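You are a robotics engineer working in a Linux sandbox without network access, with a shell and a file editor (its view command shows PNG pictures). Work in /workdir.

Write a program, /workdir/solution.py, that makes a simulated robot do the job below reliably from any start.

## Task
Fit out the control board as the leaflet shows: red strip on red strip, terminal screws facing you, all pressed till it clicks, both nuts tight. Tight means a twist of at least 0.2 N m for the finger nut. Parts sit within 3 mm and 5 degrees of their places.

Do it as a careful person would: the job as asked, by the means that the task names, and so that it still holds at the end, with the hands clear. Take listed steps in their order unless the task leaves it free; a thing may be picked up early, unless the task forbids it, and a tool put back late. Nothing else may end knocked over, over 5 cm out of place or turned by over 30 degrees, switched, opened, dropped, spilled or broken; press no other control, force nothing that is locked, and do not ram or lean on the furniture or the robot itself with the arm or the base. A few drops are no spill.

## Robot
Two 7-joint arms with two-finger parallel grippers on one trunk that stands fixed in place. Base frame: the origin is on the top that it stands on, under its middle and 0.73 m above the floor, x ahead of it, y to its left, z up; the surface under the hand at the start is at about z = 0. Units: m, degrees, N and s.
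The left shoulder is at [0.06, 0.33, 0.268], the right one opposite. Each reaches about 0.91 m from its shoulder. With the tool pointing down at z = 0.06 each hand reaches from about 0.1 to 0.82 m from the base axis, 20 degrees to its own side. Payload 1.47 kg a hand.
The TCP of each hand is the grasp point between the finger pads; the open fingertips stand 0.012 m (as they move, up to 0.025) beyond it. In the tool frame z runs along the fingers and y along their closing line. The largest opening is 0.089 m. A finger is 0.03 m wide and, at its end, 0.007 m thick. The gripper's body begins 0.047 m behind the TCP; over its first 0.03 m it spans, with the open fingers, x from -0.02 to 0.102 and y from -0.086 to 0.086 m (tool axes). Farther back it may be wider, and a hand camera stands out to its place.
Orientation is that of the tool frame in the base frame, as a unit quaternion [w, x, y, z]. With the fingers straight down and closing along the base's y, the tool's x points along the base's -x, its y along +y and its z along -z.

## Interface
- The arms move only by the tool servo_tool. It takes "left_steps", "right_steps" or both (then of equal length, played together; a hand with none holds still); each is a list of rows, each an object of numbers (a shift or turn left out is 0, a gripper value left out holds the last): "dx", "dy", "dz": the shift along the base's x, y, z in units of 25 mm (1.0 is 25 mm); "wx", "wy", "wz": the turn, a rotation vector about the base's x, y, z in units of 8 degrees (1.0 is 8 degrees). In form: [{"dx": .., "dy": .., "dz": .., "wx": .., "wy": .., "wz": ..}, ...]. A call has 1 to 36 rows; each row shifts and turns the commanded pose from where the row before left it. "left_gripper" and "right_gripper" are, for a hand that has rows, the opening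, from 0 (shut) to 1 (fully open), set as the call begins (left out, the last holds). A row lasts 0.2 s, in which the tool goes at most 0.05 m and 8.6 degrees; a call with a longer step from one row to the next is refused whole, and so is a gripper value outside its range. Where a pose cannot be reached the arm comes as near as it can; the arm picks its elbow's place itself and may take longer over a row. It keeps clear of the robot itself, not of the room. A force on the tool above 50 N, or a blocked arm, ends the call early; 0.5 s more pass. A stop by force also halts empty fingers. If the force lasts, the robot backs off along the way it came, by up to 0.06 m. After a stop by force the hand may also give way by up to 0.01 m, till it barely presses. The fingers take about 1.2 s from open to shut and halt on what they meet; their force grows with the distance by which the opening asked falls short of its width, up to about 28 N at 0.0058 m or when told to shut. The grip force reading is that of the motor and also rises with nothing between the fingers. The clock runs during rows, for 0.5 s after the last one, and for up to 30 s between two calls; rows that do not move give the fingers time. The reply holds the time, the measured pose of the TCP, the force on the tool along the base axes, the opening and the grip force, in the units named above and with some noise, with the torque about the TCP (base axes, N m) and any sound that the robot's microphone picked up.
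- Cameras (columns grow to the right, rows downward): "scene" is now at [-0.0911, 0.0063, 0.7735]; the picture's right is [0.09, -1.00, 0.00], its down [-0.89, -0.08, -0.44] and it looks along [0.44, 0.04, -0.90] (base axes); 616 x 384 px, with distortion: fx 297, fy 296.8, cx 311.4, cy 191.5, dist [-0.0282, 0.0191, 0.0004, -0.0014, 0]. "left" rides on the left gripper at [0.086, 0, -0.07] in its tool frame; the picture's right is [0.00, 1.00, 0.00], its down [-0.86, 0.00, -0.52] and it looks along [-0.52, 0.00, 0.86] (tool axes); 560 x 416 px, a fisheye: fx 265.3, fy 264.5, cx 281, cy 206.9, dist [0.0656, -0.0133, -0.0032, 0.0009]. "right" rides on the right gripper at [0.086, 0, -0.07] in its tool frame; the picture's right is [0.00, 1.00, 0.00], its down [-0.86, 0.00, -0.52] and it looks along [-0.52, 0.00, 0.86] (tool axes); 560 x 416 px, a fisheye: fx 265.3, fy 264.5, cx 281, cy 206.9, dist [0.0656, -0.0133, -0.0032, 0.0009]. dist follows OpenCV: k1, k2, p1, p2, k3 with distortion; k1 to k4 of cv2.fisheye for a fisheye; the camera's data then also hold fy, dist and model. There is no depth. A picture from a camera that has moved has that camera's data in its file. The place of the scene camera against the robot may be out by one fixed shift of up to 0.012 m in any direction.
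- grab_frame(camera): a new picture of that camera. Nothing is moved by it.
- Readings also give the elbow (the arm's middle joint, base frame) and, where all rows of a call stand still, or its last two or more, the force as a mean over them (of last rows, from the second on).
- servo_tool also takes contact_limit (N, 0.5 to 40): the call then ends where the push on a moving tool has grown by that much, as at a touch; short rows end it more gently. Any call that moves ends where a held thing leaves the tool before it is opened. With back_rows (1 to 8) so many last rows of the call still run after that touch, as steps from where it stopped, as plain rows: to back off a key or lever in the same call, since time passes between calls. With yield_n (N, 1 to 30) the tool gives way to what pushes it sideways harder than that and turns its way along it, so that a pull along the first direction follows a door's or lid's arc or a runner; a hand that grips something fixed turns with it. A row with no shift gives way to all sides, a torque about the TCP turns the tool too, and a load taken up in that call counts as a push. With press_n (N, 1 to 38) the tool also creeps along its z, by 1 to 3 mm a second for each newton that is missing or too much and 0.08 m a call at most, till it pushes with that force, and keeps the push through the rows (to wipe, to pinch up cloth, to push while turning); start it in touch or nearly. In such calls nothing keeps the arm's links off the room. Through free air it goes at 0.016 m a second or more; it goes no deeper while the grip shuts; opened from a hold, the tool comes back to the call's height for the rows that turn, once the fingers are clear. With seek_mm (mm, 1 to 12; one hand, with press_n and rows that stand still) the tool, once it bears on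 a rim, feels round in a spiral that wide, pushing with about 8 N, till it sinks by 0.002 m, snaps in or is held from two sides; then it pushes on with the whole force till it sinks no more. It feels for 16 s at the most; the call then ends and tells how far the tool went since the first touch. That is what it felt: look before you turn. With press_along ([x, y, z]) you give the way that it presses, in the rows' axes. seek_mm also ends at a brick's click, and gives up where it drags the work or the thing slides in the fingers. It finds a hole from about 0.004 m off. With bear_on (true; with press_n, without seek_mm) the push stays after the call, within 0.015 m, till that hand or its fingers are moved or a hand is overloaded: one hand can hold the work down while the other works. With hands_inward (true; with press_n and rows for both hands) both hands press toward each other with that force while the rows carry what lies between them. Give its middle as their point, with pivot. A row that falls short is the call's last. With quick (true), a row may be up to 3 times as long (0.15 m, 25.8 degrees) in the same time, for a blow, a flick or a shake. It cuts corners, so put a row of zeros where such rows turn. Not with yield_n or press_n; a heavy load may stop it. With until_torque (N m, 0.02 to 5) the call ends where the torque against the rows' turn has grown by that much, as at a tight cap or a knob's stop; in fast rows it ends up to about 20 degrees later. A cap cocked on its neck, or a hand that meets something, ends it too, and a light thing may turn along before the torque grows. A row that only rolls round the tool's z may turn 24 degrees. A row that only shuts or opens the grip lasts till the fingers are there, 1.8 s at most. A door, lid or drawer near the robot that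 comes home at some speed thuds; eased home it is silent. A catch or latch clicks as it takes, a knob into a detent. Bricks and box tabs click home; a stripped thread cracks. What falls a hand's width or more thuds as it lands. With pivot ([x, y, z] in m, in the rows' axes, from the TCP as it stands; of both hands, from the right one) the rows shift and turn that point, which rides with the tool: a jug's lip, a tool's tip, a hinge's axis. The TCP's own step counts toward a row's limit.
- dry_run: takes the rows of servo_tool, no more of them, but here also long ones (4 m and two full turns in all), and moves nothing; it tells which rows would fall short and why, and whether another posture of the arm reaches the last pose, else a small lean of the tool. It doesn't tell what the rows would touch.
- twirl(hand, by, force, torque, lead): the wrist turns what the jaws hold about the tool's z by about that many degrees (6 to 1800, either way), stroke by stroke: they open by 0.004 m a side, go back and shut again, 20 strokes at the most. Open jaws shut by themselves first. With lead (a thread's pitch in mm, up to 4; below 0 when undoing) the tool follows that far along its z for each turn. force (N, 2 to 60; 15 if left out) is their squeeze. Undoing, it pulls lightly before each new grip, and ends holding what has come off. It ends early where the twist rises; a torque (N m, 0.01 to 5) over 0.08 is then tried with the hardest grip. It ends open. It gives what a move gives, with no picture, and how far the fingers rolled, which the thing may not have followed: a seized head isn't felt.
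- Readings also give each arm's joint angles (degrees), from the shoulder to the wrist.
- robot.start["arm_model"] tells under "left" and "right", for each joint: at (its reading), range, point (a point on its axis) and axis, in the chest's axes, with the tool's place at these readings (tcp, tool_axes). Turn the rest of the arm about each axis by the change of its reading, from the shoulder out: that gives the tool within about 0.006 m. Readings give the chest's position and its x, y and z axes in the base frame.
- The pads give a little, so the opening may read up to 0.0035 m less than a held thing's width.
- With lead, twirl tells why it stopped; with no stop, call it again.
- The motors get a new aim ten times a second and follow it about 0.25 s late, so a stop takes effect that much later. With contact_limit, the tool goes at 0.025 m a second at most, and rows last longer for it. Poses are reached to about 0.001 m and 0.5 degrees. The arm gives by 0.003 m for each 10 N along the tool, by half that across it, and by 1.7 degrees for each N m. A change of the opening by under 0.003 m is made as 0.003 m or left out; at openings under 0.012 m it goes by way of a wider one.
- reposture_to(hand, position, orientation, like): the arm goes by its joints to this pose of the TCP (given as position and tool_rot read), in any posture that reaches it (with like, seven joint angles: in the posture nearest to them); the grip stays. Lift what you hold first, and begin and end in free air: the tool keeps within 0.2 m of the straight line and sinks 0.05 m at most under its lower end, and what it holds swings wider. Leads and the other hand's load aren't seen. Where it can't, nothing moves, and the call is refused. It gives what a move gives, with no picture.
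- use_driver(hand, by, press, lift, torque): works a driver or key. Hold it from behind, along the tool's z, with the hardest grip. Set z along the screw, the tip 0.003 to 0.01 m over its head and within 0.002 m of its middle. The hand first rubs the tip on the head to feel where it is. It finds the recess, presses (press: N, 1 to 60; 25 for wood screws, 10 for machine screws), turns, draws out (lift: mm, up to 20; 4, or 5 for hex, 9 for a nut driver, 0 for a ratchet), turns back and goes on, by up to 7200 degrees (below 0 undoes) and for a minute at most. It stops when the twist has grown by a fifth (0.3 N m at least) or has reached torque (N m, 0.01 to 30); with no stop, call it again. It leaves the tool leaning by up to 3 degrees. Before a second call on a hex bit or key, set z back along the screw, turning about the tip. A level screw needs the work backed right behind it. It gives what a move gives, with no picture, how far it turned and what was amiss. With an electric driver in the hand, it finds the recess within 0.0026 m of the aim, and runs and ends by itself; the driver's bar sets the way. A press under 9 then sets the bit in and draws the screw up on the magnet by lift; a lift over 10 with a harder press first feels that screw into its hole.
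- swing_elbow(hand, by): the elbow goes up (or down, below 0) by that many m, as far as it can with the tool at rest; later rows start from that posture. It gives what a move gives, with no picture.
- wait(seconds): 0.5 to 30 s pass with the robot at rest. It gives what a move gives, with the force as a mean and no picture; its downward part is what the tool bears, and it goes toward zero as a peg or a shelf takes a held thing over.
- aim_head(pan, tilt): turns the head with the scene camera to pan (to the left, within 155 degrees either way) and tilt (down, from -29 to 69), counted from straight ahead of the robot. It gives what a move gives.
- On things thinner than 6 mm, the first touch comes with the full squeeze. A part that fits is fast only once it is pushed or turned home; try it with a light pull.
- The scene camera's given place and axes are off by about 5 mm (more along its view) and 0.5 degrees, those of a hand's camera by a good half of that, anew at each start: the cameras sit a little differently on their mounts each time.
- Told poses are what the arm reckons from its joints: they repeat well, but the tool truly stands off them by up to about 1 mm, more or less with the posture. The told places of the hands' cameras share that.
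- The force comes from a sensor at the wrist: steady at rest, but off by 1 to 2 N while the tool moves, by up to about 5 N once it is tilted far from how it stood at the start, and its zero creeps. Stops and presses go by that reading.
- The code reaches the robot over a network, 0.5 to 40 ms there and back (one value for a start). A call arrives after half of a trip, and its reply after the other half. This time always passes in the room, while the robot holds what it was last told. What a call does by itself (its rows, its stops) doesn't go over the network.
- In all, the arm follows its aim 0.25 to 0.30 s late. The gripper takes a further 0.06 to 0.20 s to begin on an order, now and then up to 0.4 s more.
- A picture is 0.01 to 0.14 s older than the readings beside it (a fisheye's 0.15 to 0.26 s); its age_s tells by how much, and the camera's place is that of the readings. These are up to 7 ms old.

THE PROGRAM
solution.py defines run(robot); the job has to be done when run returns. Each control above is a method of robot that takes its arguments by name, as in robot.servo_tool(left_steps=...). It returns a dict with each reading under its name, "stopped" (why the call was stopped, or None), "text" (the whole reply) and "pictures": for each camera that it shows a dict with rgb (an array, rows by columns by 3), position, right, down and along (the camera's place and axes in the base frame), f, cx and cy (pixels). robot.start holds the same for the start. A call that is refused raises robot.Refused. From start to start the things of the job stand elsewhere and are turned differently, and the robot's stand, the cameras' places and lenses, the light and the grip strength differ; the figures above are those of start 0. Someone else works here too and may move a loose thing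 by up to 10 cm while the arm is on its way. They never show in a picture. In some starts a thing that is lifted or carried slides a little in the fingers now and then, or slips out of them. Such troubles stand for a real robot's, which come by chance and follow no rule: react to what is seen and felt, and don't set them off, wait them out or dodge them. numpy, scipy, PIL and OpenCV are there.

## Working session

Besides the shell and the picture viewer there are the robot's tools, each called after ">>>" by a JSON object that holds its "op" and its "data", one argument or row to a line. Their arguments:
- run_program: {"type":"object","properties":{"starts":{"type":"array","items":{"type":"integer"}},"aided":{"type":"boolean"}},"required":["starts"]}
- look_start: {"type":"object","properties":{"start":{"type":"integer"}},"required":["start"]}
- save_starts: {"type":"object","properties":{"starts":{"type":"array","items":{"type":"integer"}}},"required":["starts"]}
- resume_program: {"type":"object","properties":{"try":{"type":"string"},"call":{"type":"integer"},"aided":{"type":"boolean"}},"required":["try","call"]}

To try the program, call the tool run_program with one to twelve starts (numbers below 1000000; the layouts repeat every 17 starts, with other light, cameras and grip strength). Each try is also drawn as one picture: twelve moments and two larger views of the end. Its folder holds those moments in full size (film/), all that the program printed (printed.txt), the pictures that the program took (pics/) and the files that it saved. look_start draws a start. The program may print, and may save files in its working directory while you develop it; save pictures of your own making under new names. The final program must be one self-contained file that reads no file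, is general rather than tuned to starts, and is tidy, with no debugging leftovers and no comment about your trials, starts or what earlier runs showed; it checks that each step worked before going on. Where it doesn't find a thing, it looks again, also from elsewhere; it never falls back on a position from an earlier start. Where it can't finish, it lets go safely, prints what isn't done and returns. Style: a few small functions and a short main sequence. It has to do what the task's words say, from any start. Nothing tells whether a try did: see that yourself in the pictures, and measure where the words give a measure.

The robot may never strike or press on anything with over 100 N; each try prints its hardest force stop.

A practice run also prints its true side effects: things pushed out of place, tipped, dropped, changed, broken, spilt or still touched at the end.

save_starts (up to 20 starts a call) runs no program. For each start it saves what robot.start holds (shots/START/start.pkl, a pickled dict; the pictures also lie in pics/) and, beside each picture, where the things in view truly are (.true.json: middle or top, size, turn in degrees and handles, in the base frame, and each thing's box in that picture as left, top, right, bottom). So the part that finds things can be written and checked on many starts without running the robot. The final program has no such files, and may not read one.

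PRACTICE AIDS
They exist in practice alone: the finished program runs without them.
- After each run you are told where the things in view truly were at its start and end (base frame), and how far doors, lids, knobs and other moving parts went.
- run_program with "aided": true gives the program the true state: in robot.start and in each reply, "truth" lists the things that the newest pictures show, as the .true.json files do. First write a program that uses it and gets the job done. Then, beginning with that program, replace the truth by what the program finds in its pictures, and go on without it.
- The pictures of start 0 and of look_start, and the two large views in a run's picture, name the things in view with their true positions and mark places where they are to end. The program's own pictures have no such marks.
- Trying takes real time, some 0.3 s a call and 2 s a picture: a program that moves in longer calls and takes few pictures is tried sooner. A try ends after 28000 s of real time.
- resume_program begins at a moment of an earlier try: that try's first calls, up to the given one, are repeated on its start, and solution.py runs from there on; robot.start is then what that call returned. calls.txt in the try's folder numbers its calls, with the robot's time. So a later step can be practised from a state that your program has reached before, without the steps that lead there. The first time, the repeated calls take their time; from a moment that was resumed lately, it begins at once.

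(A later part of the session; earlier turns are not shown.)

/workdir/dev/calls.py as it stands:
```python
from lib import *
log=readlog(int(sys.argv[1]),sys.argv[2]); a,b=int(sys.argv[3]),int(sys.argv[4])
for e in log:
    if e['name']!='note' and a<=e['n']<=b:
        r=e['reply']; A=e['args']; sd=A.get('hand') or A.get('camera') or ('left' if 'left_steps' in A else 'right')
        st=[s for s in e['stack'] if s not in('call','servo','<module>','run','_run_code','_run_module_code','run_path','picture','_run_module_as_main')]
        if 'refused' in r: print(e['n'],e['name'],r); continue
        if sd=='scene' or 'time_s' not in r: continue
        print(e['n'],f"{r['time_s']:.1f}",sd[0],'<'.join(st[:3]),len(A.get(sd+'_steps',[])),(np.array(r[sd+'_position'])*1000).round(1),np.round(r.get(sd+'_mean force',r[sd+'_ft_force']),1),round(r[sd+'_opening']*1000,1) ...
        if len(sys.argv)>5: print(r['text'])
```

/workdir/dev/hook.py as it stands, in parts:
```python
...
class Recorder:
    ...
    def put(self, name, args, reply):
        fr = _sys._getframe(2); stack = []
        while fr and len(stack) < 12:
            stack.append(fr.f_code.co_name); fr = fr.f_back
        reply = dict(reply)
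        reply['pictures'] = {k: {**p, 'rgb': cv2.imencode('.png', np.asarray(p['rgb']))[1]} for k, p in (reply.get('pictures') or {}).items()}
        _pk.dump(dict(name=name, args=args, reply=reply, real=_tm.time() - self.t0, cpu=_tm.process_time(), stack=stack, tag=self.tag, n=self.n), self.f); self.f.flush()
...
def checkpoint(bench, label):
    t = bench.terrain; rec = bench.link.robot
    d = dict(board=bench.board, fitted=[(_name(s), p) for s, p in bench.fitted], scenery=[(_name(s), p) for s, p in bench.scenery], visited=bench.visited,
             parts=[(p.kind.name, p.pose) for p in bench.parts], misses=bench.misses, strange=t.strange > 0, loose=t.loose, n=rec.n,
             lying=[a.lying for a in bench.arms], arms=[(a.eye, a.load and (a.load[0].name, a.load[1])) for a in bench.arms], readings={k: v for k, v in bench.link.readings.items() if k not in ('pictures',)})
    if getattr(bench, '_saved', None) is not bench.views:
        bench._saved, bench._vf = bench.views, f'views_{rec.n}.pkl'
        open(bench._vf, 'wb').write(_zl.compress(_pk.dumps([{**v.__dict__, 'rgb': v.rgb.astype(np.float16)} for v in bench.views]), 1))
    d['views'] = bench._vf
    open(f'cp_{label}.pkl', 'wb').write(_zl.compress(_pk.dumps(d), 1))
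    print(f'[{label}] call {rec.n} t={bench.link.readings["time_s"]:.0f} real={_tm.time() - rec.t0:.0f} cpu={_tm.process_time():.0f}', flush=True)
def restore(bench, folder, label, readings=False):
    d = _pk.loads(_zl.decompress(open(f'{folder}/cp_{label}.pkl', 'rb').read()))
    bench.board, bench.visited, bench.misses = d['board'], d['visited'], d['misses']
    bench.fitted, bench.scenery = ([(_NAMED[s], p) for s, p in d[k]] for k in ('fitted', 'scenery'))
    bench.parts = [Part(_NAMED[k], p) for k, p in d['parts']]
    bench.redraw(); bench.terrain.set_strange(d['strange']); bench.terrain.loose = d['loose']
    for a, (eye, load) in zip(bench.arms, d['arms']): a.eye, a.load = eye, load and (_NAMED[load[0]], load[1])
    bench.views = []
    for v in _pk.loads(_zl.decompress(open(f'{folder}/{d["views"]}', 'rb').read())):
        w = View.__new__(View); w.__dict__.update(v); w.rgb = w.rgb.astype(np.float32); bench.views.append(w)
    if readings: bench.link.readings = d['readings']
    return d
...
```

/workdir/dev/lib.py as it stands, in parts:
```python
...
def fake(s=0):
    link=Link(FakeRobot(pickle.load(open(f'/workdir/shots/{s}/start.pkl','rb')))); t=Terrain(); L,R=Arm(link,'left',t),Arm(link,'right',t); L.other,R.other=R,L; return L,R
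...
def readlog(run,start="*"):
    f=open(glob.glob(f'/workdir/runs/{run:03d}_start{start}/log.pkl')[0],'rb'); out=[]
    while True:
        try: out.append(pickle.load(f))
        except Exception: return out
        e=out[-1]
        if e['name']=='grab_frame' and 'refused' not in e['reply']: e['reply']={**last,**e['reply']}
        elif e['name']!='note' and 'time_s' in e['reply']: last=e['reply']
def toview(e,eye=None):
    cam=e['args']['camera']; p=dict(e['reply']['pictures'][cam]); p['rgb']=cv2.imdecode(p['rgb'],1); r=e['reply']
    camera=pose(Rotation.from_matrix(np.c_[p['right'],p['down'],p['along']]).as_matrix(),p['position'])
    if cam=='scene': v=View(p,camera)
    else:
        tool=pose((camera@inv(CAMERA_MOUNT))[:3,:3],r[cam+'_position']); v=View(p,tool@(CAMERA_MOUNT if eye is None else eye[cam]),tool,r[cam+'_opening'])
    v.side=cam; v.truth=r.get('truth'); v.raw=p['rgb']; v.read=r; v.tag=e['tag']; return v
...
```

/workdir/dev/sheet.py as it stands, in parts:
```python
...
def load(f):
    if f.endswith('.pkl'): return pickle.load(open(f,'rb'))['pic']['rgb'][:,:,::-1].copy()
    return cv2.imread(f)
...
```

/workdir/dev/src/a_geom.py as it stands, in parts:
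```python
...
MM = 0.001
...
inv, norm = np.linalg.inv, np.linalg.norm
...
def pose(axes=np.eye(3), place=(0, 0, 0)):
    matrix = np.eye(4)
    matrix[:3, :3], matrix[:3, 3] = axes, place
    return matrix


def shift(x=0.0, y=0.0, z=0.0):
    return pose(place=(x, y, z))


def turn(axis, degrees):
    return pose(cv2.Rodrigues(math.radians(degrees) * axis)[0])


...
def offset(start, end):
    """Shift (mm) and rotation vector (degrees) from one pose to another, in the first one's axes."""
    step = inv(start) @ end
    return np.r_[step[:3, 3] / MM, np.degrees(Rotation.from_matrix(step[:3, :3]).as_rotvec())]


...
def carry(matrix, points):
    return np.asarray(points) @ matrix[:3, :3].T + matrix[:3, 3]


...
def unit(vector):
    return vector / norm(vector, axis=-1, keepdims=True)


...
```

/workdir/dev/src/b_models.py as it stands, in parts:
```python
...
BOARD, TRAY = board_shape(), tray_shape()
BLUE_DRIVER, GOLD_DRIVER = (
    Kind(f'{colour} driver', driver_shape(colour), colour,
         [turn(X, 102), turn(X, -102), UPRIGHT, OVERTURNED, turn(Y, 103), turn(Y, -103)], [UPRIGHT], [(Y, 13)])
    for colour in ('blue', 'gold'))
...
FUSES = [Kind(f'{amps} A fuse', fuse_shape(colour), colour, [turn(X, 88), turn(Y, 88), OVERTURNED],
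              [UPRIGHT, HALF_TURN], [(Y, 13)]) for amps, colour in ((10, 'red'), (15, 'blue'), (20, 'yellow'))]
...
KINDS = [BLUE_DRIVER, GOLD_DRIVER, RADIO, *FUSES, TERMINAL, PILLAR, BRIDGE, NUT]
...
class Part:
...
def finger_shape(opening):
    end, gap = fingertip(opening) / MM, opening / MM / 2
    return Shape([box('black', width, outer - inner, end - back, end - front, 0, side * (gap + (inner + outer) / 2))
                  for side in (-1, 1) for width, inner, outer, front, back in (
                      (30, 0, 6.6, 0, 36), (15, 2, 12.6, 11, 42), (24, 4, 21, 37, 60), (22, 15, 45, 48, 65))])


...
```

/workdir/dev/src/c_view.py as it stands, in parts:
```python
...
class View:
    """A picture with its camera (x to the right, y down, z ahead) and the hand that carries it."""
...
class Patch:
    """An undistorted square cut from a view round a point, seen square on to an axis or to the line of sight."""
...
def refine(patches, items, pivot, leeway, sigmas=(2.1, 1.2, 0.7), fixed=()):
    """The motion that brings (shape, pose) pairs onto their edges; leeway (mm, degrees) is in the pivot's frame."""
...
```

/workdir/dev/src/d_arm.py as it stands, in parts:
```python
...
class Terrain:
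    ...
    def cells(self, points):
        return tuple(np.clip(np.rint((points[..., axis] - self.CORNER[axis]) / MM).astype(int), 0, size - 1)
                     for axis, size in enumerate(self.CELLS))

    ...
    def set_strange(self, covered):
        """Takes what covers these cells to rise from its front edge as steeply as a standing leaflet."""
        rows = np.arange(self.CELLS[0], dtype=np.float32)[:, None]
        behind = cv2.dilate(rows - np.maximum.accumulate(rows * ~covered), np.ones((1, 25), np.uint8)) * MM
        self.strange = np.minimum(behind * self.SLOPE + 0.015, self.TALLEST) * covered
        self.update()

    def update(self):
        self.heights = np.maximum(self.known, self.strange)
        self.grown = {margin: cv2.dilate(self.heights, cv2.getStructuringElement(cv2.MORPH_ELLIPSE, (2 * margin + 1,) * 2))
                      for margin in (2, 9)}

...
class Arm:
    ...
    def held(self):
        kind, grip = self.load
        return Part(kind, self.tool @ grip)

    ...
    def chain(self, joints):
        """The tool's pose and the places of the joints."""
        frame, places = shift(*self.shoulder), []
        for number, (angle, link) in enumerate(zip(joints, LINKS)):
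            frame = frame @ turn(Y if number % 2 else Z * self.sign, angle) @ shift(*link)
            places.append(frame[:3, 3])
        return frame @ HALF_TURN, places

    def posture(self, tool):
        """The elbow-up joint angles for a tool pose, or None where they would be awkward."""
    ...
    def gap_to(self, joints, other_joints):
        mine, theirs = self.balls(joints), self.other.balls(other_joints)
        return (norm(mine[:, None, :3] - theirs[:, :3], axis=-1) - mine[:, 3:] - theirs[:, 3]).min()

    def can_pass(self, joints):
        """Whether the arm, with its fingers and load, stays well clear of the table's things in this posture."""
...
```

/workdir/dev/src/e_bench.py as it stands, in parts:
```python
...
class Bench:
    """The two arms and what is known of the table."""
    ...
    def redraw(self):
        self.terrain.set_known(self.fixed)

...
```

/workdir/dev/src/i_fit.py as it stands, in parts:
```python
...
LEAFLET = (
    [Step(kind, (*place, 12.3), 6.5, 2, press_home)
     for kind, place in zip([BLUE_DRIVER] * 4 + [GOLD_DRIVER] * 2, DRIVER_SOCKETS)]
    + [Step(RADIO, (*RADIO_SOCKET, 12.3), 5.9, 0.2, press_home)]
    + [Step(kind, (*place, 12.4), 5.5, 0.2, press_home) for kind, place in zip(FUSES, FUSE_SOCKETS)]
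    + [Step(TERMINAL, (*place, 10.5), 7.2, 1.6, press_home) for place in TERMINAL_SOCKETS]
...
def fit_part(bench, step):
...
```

View /workdir/v/g1.png

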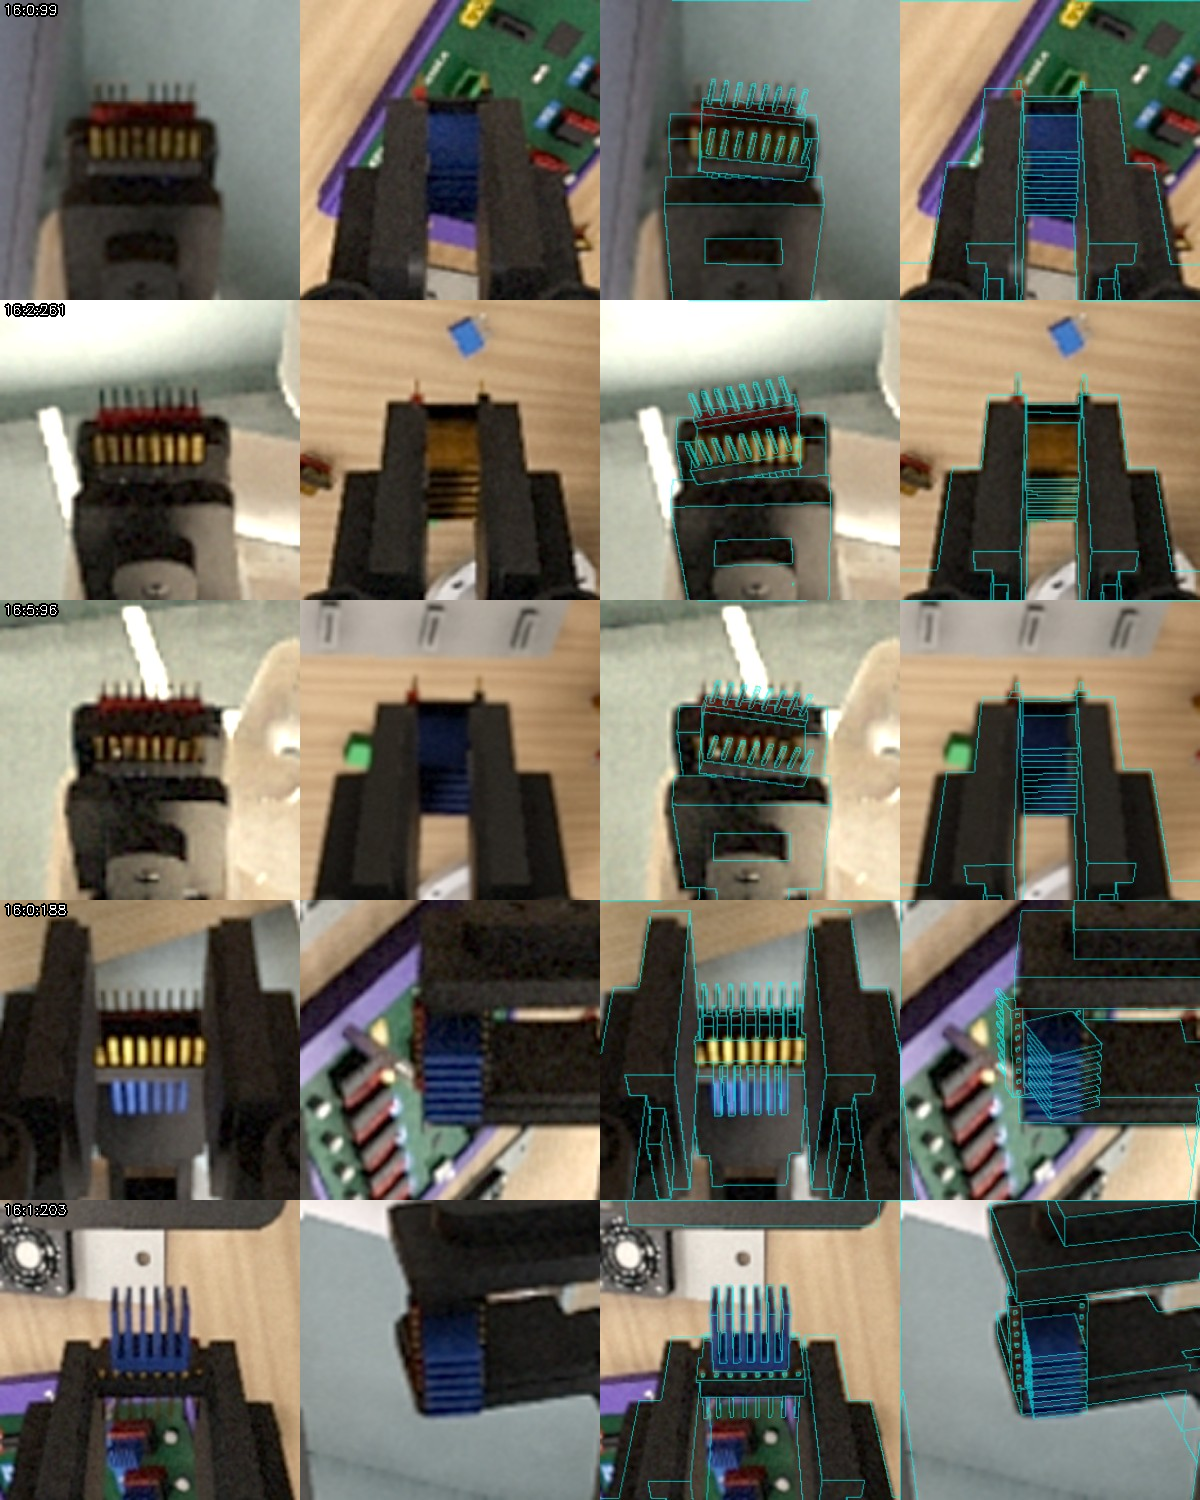

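```bash
cd /workdir/dev; cat >> lib.py <<'E'
KN={k.name:k for k in KINDS}
def gauge_cases(run,st):
    log=readlog(run,st); out=[]
    for i,e in enumerate(log):
        if e['name']=='note' and e['what']=='gauge':
            d=e['data']; fr=[x for x in log[i-2:i] if x['name']=='grab_frame']
            if len(fr)<2: continue
            tool=d['hands'][0][0]; c=carry(tool@d['grip'],KN[d['kind']].shape.middle)
            T=[t for x in fr for t in x['reply'].get('truth') or [] if norm(np.array(t['centre'])-c)<.015]
            out.append(dict(id=f'{run}:{st}:{e["n"]}',frames=fr,truth=T[0] if T else None,second='gauge' in [x.get('what') for x in log[i-10:i]],**d))
    return out
E
cat > t_o.py <<'E'
from lib import *
C=[c for a in sys.argv[1:] for c in gauge_cases(*map(int,a.split(':')))]
for c in C:
    for f in c['frames']: f['reply']={k:v for k,v in f['reply'].items() if k!='text'}
old=pickle.load(open('/workdir/v/gc.pkl','rb')) if os.path.exists('/workdir/v/gc.pkl') else []
C=[c for c in old if c['id'] not in {x['id'] for x in C}]+C
pickle.dump(C,open('/workdir/v/gc.pkl','wb')); print(len(C))
E
python t_o.py 16:0 16:1 16:2 16:5 12:0
cat > t_p.py <<'E'
from lib import *
C=pickle.load(open('/workdir/v/gc.pkl','rb'))
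for c in C:
    kind=KN[c['kind']]; tool=c['hands'][0][0]; part=Part(kind,tool@c['grip']); views=[toview(f,c['eyes']) for f in c['frames']]
    hands=[(finger_shape(round(o,4)),t) for t,o in c['hands']]; pivot=pose(tool[:3,:3],part.middle)
    leeway=(2,.01,2,.01,6,.01) if c['second'] else (3,1,3,3,15,3)
    P=[Patch(v,part.middle,kind.shape.radius*1.6,past_fingers=False) for v in views]; row=[]
    for ang in (0,15,-15):
        p=pivot@turn(Y,ang)@inv(pivot)@part.pose
        m,g0=refine(P,[(kind.shape,p)],pivot,leeway,(3.2,2.1),hands); p=m@p
        m,g=refine(P,[(kind.shape,p)],pivot,leeway,(1.2,.7),hands); p=m@p
        o=offset(pivot,p@inv(part.pose)@pivot); row.append(f'[{o[0]:4.1f} {o[2]:4.1f} {o[4]:5.1f} g{g0:4.0f} {g:4.0f}]')
    t=c['truth']; tilt=math.degrees(math.acos(part.pose[2,2]))
    print(c['id'],c['kind'][:6],int(c['second']),*row,t and ((tool[:3,:3].T@(np.array(t['centre'])-part.middle)/MM).round(1),round(t['tilt']-min(tilt,180-tilt))),flush=True)
E
export OMP_NUM_THREADS=1 OPENBLAS_NUM_THREADS=1; time python t_p.py
```

```text
30
16:0:92 blue d 0 [-1.9  0.4   1.1 g5712 3026] [-1.8  0.3   1.5 g5562 2993] [-1.9  0.3   0.8 g5749 2990] (array([-0.2,  0.5,  0.4]), 1)
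16:0:99 blue d 1 [-0.5  0.8   1.4 g2815 1192] [ 0.2  0.7  12.0 g2788 1048] [-1.3  0.7  -8.5 g2822 1098] (array([-0.,  0.,  2.]), 0)
16:0:188 blue d 0 [-0.6 -0.2   0.5 g8117 3955] [-0.7 -0.1   2.2 g7603 3857] [-0.7  0.1  -3.0 g7789 3648] (array([-0.3, -0. ,  0.4]), 0)
16:0:216 blue d 0 [-0.1 -0.0  -1.9 g11939 6073] [-0.2  0.2  -1.9 g11860 6092] [ 0.0 -0.1  -1.9 g11890 6092] (array([ 0.7, -0.1,  0.5]), -1)
16:0:223 blue d 1 [-0.2  0.8   0.2 g11562 4732] [ 0.1  0.7  11.8 g11249 4427] [ 0.2  0.5  -3.9 g11384 4675] (array([ 0.2, -1. ,  0.8]), 1)
16:1:88 blue d 0 [-1.0  1.0  -0.4 g5735 1965] [ 0.0  0.9   4.7 g5590 1711] [-0.9  1.1  -2.4 g5240 1748] (array([-0.2,  0.6,  0.3]), -1)
16:1:95 blue d 1 [ 0.3  0.6  -0.5 g8295 3558] [-0.5  1.3   6.1 g8191 3540] [-0.6  0.4  -9.6 g8011 3298] (array([-0.6,  0.1,  1.3]), -1)
16:1:164 blue d 0 [-1.4 -0.6  -3.1 g7580 3812] [-1.5 -0.5  -3.2 g7639 3826] [-1.4 -0.5  -3.1 g7613 3828] (array([-0.1, -0.4, -0.6]), -4)
16:1:171 blue d 1 [-1.1  1.5   3.8 g3731 1626] [-0.5  1.0  12.7 g3664 1477] [-0.7  0.5  -7.5 g3530 1415] (array([-0.4, -0.7,  1.3]), 0)
16:1:203 blue d 0 [-0.0 -0.1   2.3 g9598 4901] [-0.0  0.3   8.3 g9772 4924] [-0.0  0.1  -3.6 g8294 4257] (array([-0.1, -0.5,  0.5]), -4)
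16:2:88 blue d 0 [-0.4 -0.6   2.6 g16646 7895] [-0.3 -0.4   6.1 g16558 7669] [-0.7 -0.5  -2.9 g15091 7770] (array([-0.2,  1.4, -0.7]), -2)
16:2:95 blue d 1 [ 0.2  0.1   1.1 g8829 3028] [ 0.0  0.2   2.2 g8576 3007] [ 0.2 -0.1  -0.0 g8558 2979] (array([ 1.7,  0.4, -0.1]), 1)
16:2:139 blue d 0 [-1.8  0.7   1.9 g9953 4361] [-1.7  0.7   3.9 g9647 4447] [-0.5  0.8 -14.6 g9472 3276] (array([-0.8, -0.2, -0.4]), 1)
16:2:146 blue d 1 [-0.5  0.2  -0.7 g8973 3976] [-0.6  0.8   4.3 g8874 4005] [-1.4  0.5  -6.2 g8766 3766] (array([-0.2,  0.3,  1. ]), -1)
16:2:179 blue d 0 [-0.6  0.5   3.7 g14852 7631] [-0.6  0.6   5.6 g14641 7566] [-0.8  0.5  -0.5 g14353 7579] (array([0.3, 0.9, 0.5]), 18)
16:2:186 blue d 1 [ 0.1 -0.7   1.0 g11177 3626] [-0.3 -0.7   4.8 g10869 3599] [ 0.3 -0.7  -0.2 g10780 3601] (array([ 0.9,  0.1, -1.4]), 14)
16:2:220 blue d 0 [ 0.1  0.1  -0.5 g8216 3524] [-0.4 -0.2   4.6 g7646 3236] [-0.2  0.2  -6.4 g7723 3004] (array([-0.1, -0.1, -0.5]), -1)
16:2:227 blue d 1 [ 0.3 -0.6  -0.9 g10465 3856] [ 1.0 -0.6  10.8 g10317 3877] [ 0.0 -1.3 -11.9 g10231 3855] (array([0.3, 0.6, 0.1]), 0)
16:2:254 gold d 0 [-0.4 -0.0   1.2 g8998 3950] [-0.5  0.1   0.1 g8844 3813] [-0.5  1.5 -13.1 g8233 3027] (array([-0.3,  0.8, -0.9]), -1)
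16:2:261 gold d 1 [-0.9  0.4   2.8 g8529 3644] [ 0.0  0.2  11.6 g8585 3463] [-1.5 -0.1 -10.1 g8372 3424] (array([-0.4,  0.4,  0.4]), -2)
16:2:321 gold d 0 [-0.6  0.8   3.0 g4915 2338] [-0.1  0.8   4.1 g4707 2256] [-0.6  0.8   2.4 g4718 2366] (array([ 0.5, -0.4,  1.2]), 0)
16:2:328 gold d 1 [-0.0  0.5  -1.2 g2639 1285] [ 0.5  0.9  10.8 g2280 1015] [-0.4 -0.1 -13.3 g2402  902] (array([ 0.5, -0.4,  1.4]), -2)
16:5:89 blue d 0 [-0.6  2.0  -3.2 g7030 1717] [-1.0  0.7  10.5 g6639 2025] [ 0.9  0.9  -8.1 g6261 1592] (array([ 1.3, -0.4,  1.7]), 1)
16:5:96 blue d 1 [ 0.5  1.2  -1.4 g8187 3135] [ 0.8  0.7  12.1 g8148 2971] [ 0.3  0.2 -13.6 g8281 2923] (array([ 0.1, -0.6,  2.1]), 2)
16:5:180 blue d 0 [-0.6  0.7  -0.1 g9063 3355] [-0.7  0.7   0.4 g9059 3329] [-0.1  0.6 -14.5 g8319 2842] (array([-0.1,  0.1,  0.4]), -1)
16:5:187 blue d 1 [ 0.1  1.0   0.1 g7883 2742] [ 0.6  0.6  12.3 g7581 2623] [-0.8  0.9 -10.6 g7690 2625] (array([-0.7, -0.1,  1. ]), -1)
12:0:80 20 A f 0 [-0.3 -0.4   2.7 g8011 4116] [-0.1 -0.6   3.2 g8073 4073] [-0.4 -0.4   2.0 g7597 4122] None
12:0:87 20 A f 1 [-0.5  0.3  -0.7 g4801 1883] [-0.7 -0.6   9.8 g4585 1672] [-0.0 -0.6 -14.7 g4769 1749] None
12:0:168 termin 0 [-0.6 -0.4  -0.6 g5876 2850] [-0.4 -0.4  -0.6 g5961 2865] [-0.2 -0.9  -4.8 g5824 2730] None
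12:0:175 termin 1 [ 0.4 -0.3   1.5 g4039 1682] [ 0.4 -0.2   3.6 g3942 1628] [ 0.5 -0.7  -4.2 g3857 1619] None
real	0m54.937s
user	0m54.631s
sys	0m0.288s
```

```bash
cd /workdir/dev; cat > slides.py <<'E'
from lib import *
def tool_of(r,sd): return pose(Rotation.from_quat(np.roll(r[sd+'_tool_rot'],-1)).as_matrix(),r[sd+'_position'])
for a in sys.argv[1:]:
    run,st=map(int,a.split(':')); log=readlog(run,st); last={}
    for e in log:
        if e['name'] in('note','start') or 'time_s' not in e['reply']: continue
        r=e['reply']
        for sd in('left','right'):
            T=tool_of(r,sd); held=None
            if r[sd+'_grip_force']>8 and r[sd+'_opening']>.002:
                for t in r.get('truth') or []:
                    c=carry(inv(T),t['centre'])/MM
                    if norm(c-[0,0,22])<16: held=(c,t)
                if held and sd in last and norm(held[0]-last[sd][0])>1.9: print(a,e['n'],sd,held[1]['name'],'SLID',last[sd][0].round(1),'->',held[0].round(1),'tilt',last[sd][1]['tilt'],held[1]['tilt'],'tool tilt',round(math.degrees(math.acos(-T[2,2]))),e['stack'][1:5])
                if held: last[sd]=held
            else: last.pop(sd,None)
        if r.get('stopped') and 'force on the tool changed' not in r['stopped']: print(a,e['n'],r['stopped'][:70],e['stack'][1:6])
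        h=[l for l in r['text'].splitlines() if l.startswith('heard') and l!='heard: snap']
        if h and e['name']!='grab_frame': print(a,e['n'],h)
E
python slides.py 16:0 16:1 16:2 16:5; python calls.py 16 5 186 200; python calls.py 16 0 234 263 | cut -c1-150
```

```text
16:5 122 left blue motor driver SLID [-0.1 -0.1 26.8] -> [-0.9 -0.1 24.3] tilt 14 16 tool tilt 14 ['servo', 'press', 'press_home', 'g']
16:5 189 stopped in row 1 (left hand): the held thing left the tool; the comman ['servo', 'move', 'glide', 'travel', 'line_up']
186 317.1 r look<hand_over<fetch 0 [ 331.1 -236.4  144.2] [-0.7 -0.3  0.7] 88.7  
187 317.1 l look<hand_over<fetch 0 [ 311.3 -161.8  181.2] [0.2 0.2 0.8] 10.1  
188 319.6 l swing_to<travel<line_up 0 [324.1  13.2 102.9] [-0.6  0.9  1. ] 2.9  
189 319.9 l move<glide<travel 4 [323.7  12.6 103. ] [0.  0.2 1.1] 0.0 stopped in row 1 (left hand): the held t 
190 321.4 r recover<persist<g 0 [ 331.  -236.3  144.2] [-0.7 -0.2  0.7] 88.7  
191 323.1 r swing_to<travel<park 0 [ 270.1 -580.8  330.4] [0.1 0.  1. ] 88.7  
192 324.8 l swing_to<travel<survey 0 [299.8 100.3 250.4] [0.7 0.1 0. ] 0.0  
193 325.9 l move<glide<travel 3 [300.  100.1 250.2] [0.8 0.  0. ] 0.0  
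194 325.9 l look<survey<find 0 [300.  100.1 250.2] [0.8 0.  0. ] 0.0  
195 328.2 l swing_to<travel<survey 0 [329.9 400.1 250.1] [ 0.8 -0.2  0.2] 0.0  
196 329.3 l move<glide<travel 3 [330.  399.7 249.8] [ 0.6 -0.1  0.1] 0.0  
197 329.3 l look<survey<find 0 [330.  399.7 249.8] [ 0.6 -0.1  0.1] 0.0  
198 331.4 l swing_to<travel<survey 0 [220.   89.5 249.7] [-0.8  0.2  0.9] 0.0  
199 332.5 l move<glide<travel 3 [220.   89.5 249.8] [-0.6  0.2  1. ] 0.0  
200 332.5 l look<survey<find 0 [220.   89.5 249.8] [-0.6  0.2  1. ] 0.0  
234 386.5 r press<press_home<g 6 [373.8 111.7  50.5] [2.2 2.5 4.4] 10.0  
235 387.5 r set_opening<let_go<fit_part 1 [372.4 110.6  48.4] [0.6 0.4 0.9] 15.9  
236 388.9 r move<glide<let_go 4 [371.1 109.2  91.6] [ 0.3  0.3 -0.3] 15.9  
237 389.7 r move<glide<let_go 1 [372.6 110.9  94. ] [ 0.1 -0.1  0. ] 15.9  
238 394.0 r swing_to<travel<close_view 0 [161.6 164.   67.6] [0.  0.3 0.1] 15.9  
239 396.4 r move<glide<travel 3 [161.6 163.6  67.2] [ 0.3  0.3 -0.1] 88.8  
240 396.4 r look<close_view<find 0 [161.6 163.6  67.2] [ 0.3  0.3 -0.1] 88.8  
241 400.4 r recover<persist<g 0 [161.6 163.6  67.2] [ 0.4  0.3 -0. ] 88.8  
242 401.7 r move<glide<travel 3 [161.6 161.7  67.1] [0.5 0.1 0. ] 88.8  
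243 401.7 r look<close_view<find 0 [161.6 161.7  67.1] [0.5 0.1 0. ] 88.8  
244 405.7 r recover<persist<g 0 [161.6 161.7  67. ] [ 0.5  0.1 -0. ] 88.8  
245 406.9 r move<glide<travel 3 [161.6 161.7  67. ] [0.5 0.1 0. ] 88.8  
246 406.9 r look<close_view<find 0 [161.6 161.7  67. ] [0.5 0.1 0. ] 88.8  
247 410.9 r recover<persist<g 0 [161.6 161.7  67. ] [0.5 0.1 0. ] 88.8  
248 412.2 r move<glide<travel 3 [161.6 161.7  67. ] [0.5 0.1 0. ] 88.8  
249 412.2 r look<close_view<find 0 [161.6 161.7  67. ] [0.5 0.1 0. ] 88.8  
250 416.1 r recover<persist<g 0 [161.6 161.7  67. ] [0.5 0.1 0. ] 88.8  
251 417.3 r move<glide<travel 3 [161.6 161.7  67. ] [0.5 0.1 0.1] 88.8  
252 417.3 r look<close_view<find 0 [161.6 161.7  67. ] [0.5 0.1 0.1] 88.8  
253 421.1 r recover<persist<g 0 [161.6 161.7  67. ] [0.6 0.1 0.1] 88.8  
254 422.3 r move<glide<travel 3 [161.6 161.7  67. ] [0.5 0.1 0.1] 88.8  
255 422.3 r look<close_view<find 0 [161.6 161.7  67. ] [0.5 0.1 0.1] 88.8  
256 426.4 r recover<persist<g 0 [161.6 161.7  67. ] [0.5 0.1 0. ] 88.8  
257 427.6 r move<glide<travel 3 [161.6 161.7  67. ] [0.5 0.1 0. ] 88.8  
258 427.6 r look<close_view<find 0 [161.6 161.7  67. ] [0.5 0.1 0. ] 88.8  
259 431.5 r recover<persist<g 0 [161.6 161.7  67. ] [0.5 0.1 0. ] 88.8  
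260 432.7 r move<glide<travel 3 [161.6 161.7  67. ] [0.5 0.1 0. ] 88.8  
261 432.7 r look<close_view<find 0 [161.6 161.7  67. ] [0.5 0.1 0. ] 88.8  
262 436.5 r move<glide<travel 4 [161.7 161.4 186.2] [0.2 0.3 0.2] 88.8  
263 439.8 r swing_to<travel<park 0 [ 269.3 -580.2  329.8] [0.2 0.3 0.3] 88.8  
```

```bash
cd /workdir/dev; sed -i "s/lying=\[a.lying for a in bench.arms\], /rng=bench.chance.bit_generator.state, aims=[a.aim for a in bench.arms], lying=[a.lying for a in bench.arms], /" hook.py
cat >> lib.py <<'E'
import zlib
class Halt(BaseException): pass
class Replayer:
    class Refused(Exception): pass
    def __init__(s,log,n,until):
        s.E={e['n']:e for e in log if e['name']!='note'}; s.n=n; s.until=until; s.start=s.reply(max(k for k in s.E if k<=n and 'time_s' in s.E[k]['reply']))
    def reply(s,n):
        r=dict(s.E[n]['reply']); r['pictures']={k:{**p,'rgb':cv2.imdecode(p['rgb'],1)} for k,p in r.get('pictures',{}).items()}; return r
    def __getattr__(s,name):
        def call(**a):
            s.n+=1
            if s.n>s.until or s.n not in s.E or s.E[s.n]['name']!=name: raise Halt(f'{s.n} {name} {s.E.get(s.n,{}).get("name")}')
            if 'refused' in s.E[s.n]['reply']: raise s.Refused(s.E[s.n]['reply']['refused'])
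            return s.reply(s.n)
        return call
_NAMED = {**{k.name: k for k in KINDS}, **{k.name + '.s': k.shape for k in KINDS}, 'BOARD': BOARD, 'TRAY': TRAY}
def at_step(run,st,k,until=10**9,log=None):
    """bench at the checkpoint before step k, with a robot that replays the log"""
    folder=f'/workdir/runs/{run:03d}_start{st}'; d=pickle.loads(zlib.decompress(open(f'{folder}/cp_s{k}.pkl','rb').read())); log=log or readlog(run,st)
    b=Bench(Replayer(log,d['n'],until)); b.log=log
    b.board,b.visited,b.misses=d['board'],d['visited'],d['misses']
    b.fitted,b.scenery=([(_NAMED[s],p) for s,p in d[x]] for x in('fitted','scenery')); b.parts=[Part(_NAMED[x],p) for x,p in d['parts']]
    b.redraw(); b.terrain.set_strange(d['strange']); b.terrain.loose=d['loose']
    for a,(eye,load) in zip(b.arms,d['arms']): a.eye=eye
    if 'rng' in d: b.chance.bit_generator.state=d['rng']
    for a,aim in zip(b.arms,d.get('aims',())): a.aim=aim
    for v in pickle.loads(zlib.decompress(open(f'{folder}/{d["views"]}','rb').read())):
        w=View.__new__(View); w.__dict__.update(v); w.rgb=w.rgb.astype(np.float32); b.views.append(w)
    return b
def goto(b,n):
    r=b.link.robot; r.n=n; b.link.readings=r.reply(max(k for k in r.E if k<=n and 'time_s' in r.E[k]['reply']))
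    for a in b.arms: a.aim=a.tool
def locals_of(name):
    tb=sys.exc_info()[2]; out=None
    while tb:
        if tb.tb_frame.f_code.co_name==name: out=tb.tb_frame.f_locals
        tb=tb.tb_next
    return out
def terrain_pic(b,out,marks=()):
    t=b.terrain; im=np.uint8(np.dstack([np.clip(t.known*4000,0,255),t.loose*255,np.clip(t.strange*1500,0,255)]))
    for p in marks: c=t.cells(np.asarray(p)); cv2.circle(im,(int(c[1]),int(c[0])),6,(255,255,255),2)
    cv2.imwrite('/workdir/v/'+out,cv2.resize(im[::-1,::-1][150:,100:-100],None,fx=.7,fy=.7,interpolation=cv2.INTER_AREA))
E
cat > t_q.py <<'E'
from lib import *
def why(arm,goal):
    end=arm.posture(goal); print(arm.side,'from',arm.tool[:3,3],arm.joints,'to',goal[:3,3],end,'other',arm.other.tool[:3,3],'gap',None if end is None else arm.gap_to(end,arm.other.joints))
    start=arm.tool
    for rise in (0,.03,.08,.12,.18,.25,.32):
        level=min(start[2,3],goal[2,3])+rise
        up,over=(shift(z=max(level-c[2,3],0))@c for c in(start,goal)); f,l=arm.posture(up),arm.posture(over)
        print('  ',rise,f is not None,l is not None,f is not None and l is not None and ''.join('.x'[not arm.can_pass(j)] for j in np.linspace(f,l,12)))
for st,k,n,kind in((0,2,240,BLUE_DRIVER),(2,7,378,FUSES[0])):
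    b=at_step(16,st,k)
    try: fit_part(b,LEAFLET[k])
    except (Trouble,Halt) as e:
        L=locals_of('travel'); print(st,e,b.link.robot.n)
        if L: why(L['self'],L['goal'])
E
python t_q.py; python calls.py 16 2 372 382 | cut -c1-150;  python calls.py 16 5 212 226 | cut -c1-150; python calls.py 16 1 112 122 | cut -c1-150;  python calls.py 16 1 202 215 | cut -c1-150
```

```text
0 240 servo_tool grab_frame 240
right from [0.162 0.164 0.067] [ 76.4  19.8   2.  120.2  -1.1  40.2  18.9] to [0.167 0.194 0.076] [ 71.692  27.977   0.    105.633  23.285  55.225  56.822] other [0.27 0.58 0.33] gap 0.06127192111863934
   0 True True ............
   0.03 True True ............
   0.08 True True ............
   0.12 True True ............
   0.18 True True ............
   0.25 True True ............
   0.32 True True ............
2 the left hand finds no clear way 378
left from [ 0.176 -0.227  0.071] [70.4 34.3  1.6 96.3 21.4 57.8 59.1] to [ 0.19  -0.227  0.066] [ 76.879  30.748   0.    102.879   0.     46.373  90.27 ] other [ 0.27 -0.58  0.33] gap 0.04107831511479329
   0 True True ............
   0.03 True True ............
   0.08 True True ............
   0.12 True True ............
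   0.18 True True ............
   0.25 True True ............
   0.32 True True ............
372 642.9 l press<press_home<g 6 [335.  -20.9  43.7] [ 1.3 -2.1  4.1] 20.4  
373 644.1 l set_opening<let_go<fit_part 1 [334.5 -20.9  42.1] [-0.3 -0.2  0.6] 26.5  
374 645.5 l move<glide<let_go 4 [333.1 -20.7  85.8] [-0.5  0.1 -0.6] 26.5  
375 646.3 l move<glide<let_go 1 [335.7 -20.6  86.6] [-0.6  0.  -0.7] 26.5  
376 651.6 l swing_to<travel<close_view 0 [ 176.2 -228.2   70.6] [-0.6 -0.6  0.2] 26.5  
377 653.8 l move<glide<travel 3 [ 176. -227.   71.] [-0.8 -0.4 -0.1] 88.4  
378 653.8 l look<close_view<find 0 [ 176. -227.   71.] [-0.8 -0.4 -0.1] 88.4  
379 657.5 r recover<persist<g 0 [ 269.5 -579.7  330.2] [-0.3 -0.1 -0.3] 16.0  
380 658.8 l move<glide<travel 3 [ 177.8 -227.3   71.1] [-0.9 -0.4 -0.2] 88.4  
381 658.8 l look<close_view<find 0 [ 177.8 -227.3   71.1] [-0.9 -0.4 -0.2] 88.4  
382 662.3 r recover<persist<g 0 [ 269.5 -579.8  330.2] [-0.3 -0.1 -0.3] 16.0  
212 350.9 r move<glide<travel 3 [ 330.1 -400.2  249.9] [-0.2  0.3  0.1] 88.7  
213 350.9 r look<survey<find 0 [ 330.1 -400.2  249.9] [-0.2  0.3  0.1] 88.7  
214 352.9 r swing_to<travel<survey 0 [219.3 -89.8 249.4] [-0.4 -0.3  0.5] 88.7  
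215 354.0 r move<glide<travel 3 [219.7 -90.2 249.4] [-0.4 -0.3  0.4] 88.7  
216 354.0 r look<survey<find 0 [219.7 -90.2 249.4] [-0.4 -0.3  0.4] 88.7  
217 357.8 r swing_to<travel<survey 0 [ 240.  -520.   249.9] [-0.1  0.1  0.4] 88.7  
218 358.9 r move<glide<travel 3 [ 240.  -520.   249.9] [-0.1  0.2  0.4] 88.7  
219 358.9 r look<survey<find 0 [ 240.  -520.   249.9] [-0.1  0.2  0.4] 88.7  
220 361.0 r swing_to<travel<survey 0 [ 329.9 -219.7  249.9] [0.2 0.1 0.6] 88.7  
221 362.1 r move<glide<travel 3 [ 329.9 -219.8  249.8] [0.1 0.2 0.4] 88.7  
222 362.1 r look<survey<find 0 [ 329.9 -219.8  249.8] [0.1 0.2 0.4] 88.7  
223 368.8 l swing_to<travel<close_view 0 [202.  -87.3 147.4] [0.2 0.2 1. ] 0.0  
224 370.4 l move<glide<travel 5 [202.2 -87.1  67.4] [-0.1 -0.2  0.7] 88.7  
225 370.4 l look<close_view<find 0 [202.2 -87.1  67.4] [-0.1 -0.2  0.7] 88.7  
226 375.8 r swing_to<travel<park 0 [ 269.7 -580.2  330.2] [0.  0.  0.8] 88.7  
112 201.5 l swing_to<travel<aim 0 [ 329.  -344.6   67.9] [-0.5 -0.2  0.4] 88.8  
113 203.2 l move<glide<travel 3 [ 328.9 -344.6   68.1] [-0.3 -0.2  0.2] 54.9  
114 203.2 l look<aim<fetch 0 [ 328.9 -344.6   68.1] [-0.3 -0.2  0.2] 54.9  
115 205.3 l move<glide<take 3 [ 329.3 -344.2   56.4] [-0.4 -0.3  0.1] 32.0  
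116 207.5 l move<feel_to<take 8 [ 329.  -344.4   28. ] [-0.4 -0.1  0.2] 32.0  
117 208.6 l set_opening<squeeze<take 1 [ 329.  -344.4   28.1] [-0.3 -0.1  0.3] 20.4  
118 210.0 l move<glide<take 4 [ 329.1 -344.3   72.8] [-0.4 -0.3  0.1] 20.4  
119 reposture_to {'refused': 'it found no way there; nothing moved', 'pictures': {}}
120 212.2 r recover<persist<g 0 [ 270.4 -580.2  329.8] [ 0.3 -0.   0.2] 88.8  
121 214.8 l swing_to<travel<set_down 0 [ 273.3 -158.7   73.2] [-0.2 -0.2  0.3] 20.4  
122 217.7 l move<feel_to<set_down 12 [ 273.4 -159.3   31.4] [-0.4 -0.3  0.4] 20.4  
202 349.4 r look<hand_over<fetch 0 [450.3 165.6 167. ] [-0.8  0.2  0.2] 20.4  
203 349.4 l look<hand_over<fetch 0 [466.5 240.6 158.8] [-0.8 -0.6  0.3] 45.6  
204 352.6 r recover<persist<g 0 [450.3 165.6 167. ] [-0.8  0.2  0.2] 20.4  
205 356.0 l swing_to<travel<park 0 [270.5 579.8 329.3] [-0.5 -0.4  0.2] 45.6  
206 357.6 r recover<persist<g 0 [450.3 165.6 167. ] [-0.8  0.4  0.4] 20.4  
207 359.7 r recover<persist<g 0 [450.3 165.6 167. ] [-0.8  0.4  0.4] 20.4  
208 reposture_to {'refused': 'it found no way there; nothing moved', 'pictures': {}}
209 361.8 r recover<persist<g 0 [450.3 165.6 167. ] [-0.8  0.4  0.3] 20.4  
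210 364.0 r recover<persist<g 0 [450.3 165.6 167. ] [-0.9  0.4  0.3] 20.4  
211 366.2 r recover<persist<g 0 [450.3 165.6 167. ] [-0.9  0.4  0.3] 20.4  
212 368.4 r recover<persist<g 0 [450.3 165.6 167. ] [-0.9  0.4  0.3] 20.4  
213 370.8 r move<glide<travel 6 [450.5 165.4 346.6] [-0.7  0.2  0.2] 20.4  
214 373.4 r swing_to<travel<park 0 [ 269.2 -580.4  346.9] [-0.3  0.5  0. ] 20.4  
215 374.2 r move<glide<travel 1 [ 269.7 -579.5  329.7] [0.1 0.2 0.4] 20.4  
```

```bash
cd /workdir/dev; python - <<'E'
from lib import *
log=readlog(16,5)
for e in log:
    if e['name']!='note' and 184<=e['n']<=190:
        r=e['reply']; print(e['n'],e['name'],r['time_s'],r['left_opening'],r['left_grip_force'],r['left_position'],[(t['centre'],t['yaw'],t['tilt']) for t in r['truth'] if 'blue' in t['name'] and t['centre'][2]>.026], [l for l in r['text'].splitlines() if not l.startswith(('left','right','chest','head ','time'))])
log=readlog(16,1); L,R=fake(0)
for e in log:
    if e['name']=='reposture_to':
        a=L if e['args']['hand']=='left' else R; j0=np.array(prev[a.side+'_joint angles']); j1=np.array(e['args']['like'])
        P=np.array([a.chain(j)[0][:3,3] for j in np.linspace(j0,j1,30)]); d=unit(P[-1]-P[0]); t=np.clip((P-P[0])@d,0,norm(P[-1]-P[0])); dev=norm(P-P[0]-t[:,None]*d,axis=1).max(); sink=min(P[0,2],P[-1,2])-P[:,2].min()
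        if 'refused' in e['reply'] or dev>.14 or sink>.02: print(e['n'],a.side,'dev',round(dev,3),'sink',round(sink,3),np.abs(j1-j0).max().round(),e['reply'].get('refused') or round(e['reply']['time_s']-prev['time_s'],1))
    if 'time_s' in e.get('reply',{}): prev=e['reply']
E
```

```text
184 servo_tool 314.9 0.0101 28.2 [0.3113, -0.1618, 0.1812] [([0.314, -0.169, 0.155], -77.0, 16)] []
185 servo_tool 317.1 0.0101 27.9 [0.3113, -0.1618, 0.1812] [([0.314, -0.169, 0.155], -77.0, 16)] []
186 grab_frame 317.1 0.0101 27.9 [0.3113, -0.1618, 0.1812] [([0.314, -0.169, 0.155], -77.0, 16)] ['taken']
187 grab_frame 317.1 0.0101 27.9 [0.3113, -0.1618, 0.1812] [([0.314, -0.169, 0.155], -77.0, 16)] ['taken']
188 reposture_to 319.6 0.0029 1.5 [0.3241, 0.0132, 0.1029] [([0.322, 0.014, 0.036], -91.0, 0)] []
189 servo_tool 319.9 0.0 22.8 [0.3237, 0.0126, 0.103] [([0.322, 0.014, 0.03], -91.0, 0)] ['stopped in row 1 (left hand): the held thing left the tool; the commanded pose is now the measured one']
190 wait 321.4 0.0 22.8 [0.3237, 0.0125, 0.103] [([0.322, 0.014, 0.03], -91.0, 0)] []
23 left dev 0.164 sink 0.0 125.0 3.3
24 right dev 0.144 sink 0.0 125.0 3.4
40 right dev 0.179 sink 0.0 125.0 3.2
97 right dev 0.226 sink 0.0 138.0 3.6
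99 left dev 0.07 sink 0.056 81.0 2.7
119 left dev 0.021 sink 0.005 81.0 it found no way there; nothing moved
136 left dev 0.104 sink 0.077 76.0 3.1
138 right dev 0.232 sink 0.0 127.0 it found no way there; nothing moved
141 left dev 0.113 sink 0.076 84.0 3.3
158 left dev 0.078 sink 0.057 70.0 2.2
160 right dev 0.226 sink 0.0 122.0 3.3
208 right dev 0.008 sink 0.0 34.0 it found no way there; nothing moved
214 right dev 0.205 sink 0.0 92.0 2.6
```

```bash
cd /workdir/dev; cat > refusals.py <<'E'
from lib import *
L,R=fake(0)
for x in sys.argv[1:]:
  log=readlog(*map(int,x.split(':')))
  for e in log:
    if e['name']=='reposture_to':
        a=L if e['args']['hand']=='left' else R; j0=np.array(prev[a.side+'_joint angles']); j1=np.array(e['args']['like']); jo=np.array(prev[a.other.side+'_joint angles'])
        if 'refused' in e['reply']: print(x,e['n'],a.side,prev[a.side+'_position'],j0,'->',np.round(e['args']['position'],3),j1.round(),'other',prev[a.other.side+'_position'],jo,'gaps',np.array([a.gap_to(j,jo) for j in np.linspace(j0,j1,8)]),e['stack'][3:5])
        else:
            j=np.array(e['reply'][a.side+'_joint angles'])
            if np.abs(j-j1).max()>6: print(x,e['n'],'other posture',(j-j1).round())
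    if 'time_s' in e.get('reply',{}): prev=e['reply']
E
python refusals.py 16:0 16:1 16:2 16:5
```

```text
16:0 19 other posture [-6.  0.  6. -0. -0.  0.  0.]
16:1 16 other posture [-10.   0.  10.  -0.   1.   0.  -1.]
16:1 24 other posture [-12.   0.  12.  -0.  -0.   0.   0.]
16:1 27 other posture [-10.   0.  10.   0.  -1.  -0.   1.]
16:1 30 other posture [-13.   0.  13.   0.   1.  -0.  -1.]
16:1 33 other posture [-17.   0.  17.   0.  -1.  -0.   0.]
16:1 72 other posture [-8.  0.  8.  0. -1. -0.  1.]
16:1 76 other posture [-15.   0.  15.  -0.   0.   0.  -0.]
16:1 119 left [0.3291, -0.3443, 0.0728] [ 64.9  55.4   2.3  62.    7.   53.4 -42.9] -> [ 0.36  -0.188  0.104] [  72.   27.    0.  112.  -74.   46. -103.] other [0.2704, -0.5802, 0.3298] [-50.9 -29.6   0.7 127.8   0.3  81.8  -0.4] gaps [0.132 0.13  0.114 0.096 0.078 0.065 0.062 0.071] ['hand_over', 'fetch']
16:1 138 right [0.2704, -0.5802, 0.3298] [-50.8 -29.6   0.7 127.8   0.3  81.8  -0.4] -> [0.191 0.151 0.269] [ 76.  -3.   0. 117.  -3.  57. -70.] other [0.2078, 0.1795, 0.1666] [-12.   11.7  -2.3 153.1  45.3 102.8  10.7] gaps [0.423 0.423 0.423 0.423 0.368 0.231 0.116 0.032] ['hand_over', 'fetch']
16:1 208 right [0.4503, 0.1656, 0.167] [ 43.6  29.9   1.6  90.   26.6  56.8 -42.8] -> [0.257 0.289 0.074] [ 75.  49.   0.  69.  -8.  66. -44.] other [0.2704, 0.5799, 0.3294] [-50.6 -29.7   0.5 128.    0.3  81.7  -0.3] gaps [0.294 0.259 0.224 0.19  0.157 0.127 0.093 0.051] ['set_down', 'recover']
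16:2 7 other posture [-9. -0.  9.  0. -0. -0.  0.]
16:2 10 other posture [-7.  0.  7. -0.  0.  0. -0.]
16:2 16 other posture [-7.  0.  7. -0. -0.  0.  0.]
16:2 24 other posture [-10.   0.  10.   0.  -1.  -0.   0.]
16:2 27 other posture [-8.  0.  8. -0. -1. -0.  1.]
16:2 30 other posture [-11.  -0.  12.   0.   1.  -0.  -1.]
16:2 33 other posture [-15.   0.  15.  -0.  -1.   0.   1.]
16:2 71 other posture [-7. -0.  8.  0.  0. -0.  0.]
16:2 108 other posture [-6. -0.  6.  0. -0. -0.  0.]
16:2 136 other posture [-11.   0.  11.  -0.  -1.   0.   1.]
16:2 147 other posture [-6.  0.  6.  0.  0. -0. -1.]
16:2 189 other posture [-15.   0.  16.   0.  -1.  -0.   1.]
16:2 251 other posture [-9.  0.  9.  0. -1.  0.  0.]
16:5 16 other posture [-10.   0.  10.   0.   0.  -0.   0.]
16:5 36 other posture [-8.  0.  8. -0.  0.  0. -0.]
16:5 134 other posture [-6.  0.  6. -0. -1.  0.  1.]
16:5 223 other posture [-21.  -0.  22.   0.  -0.  -0.   0.]
```

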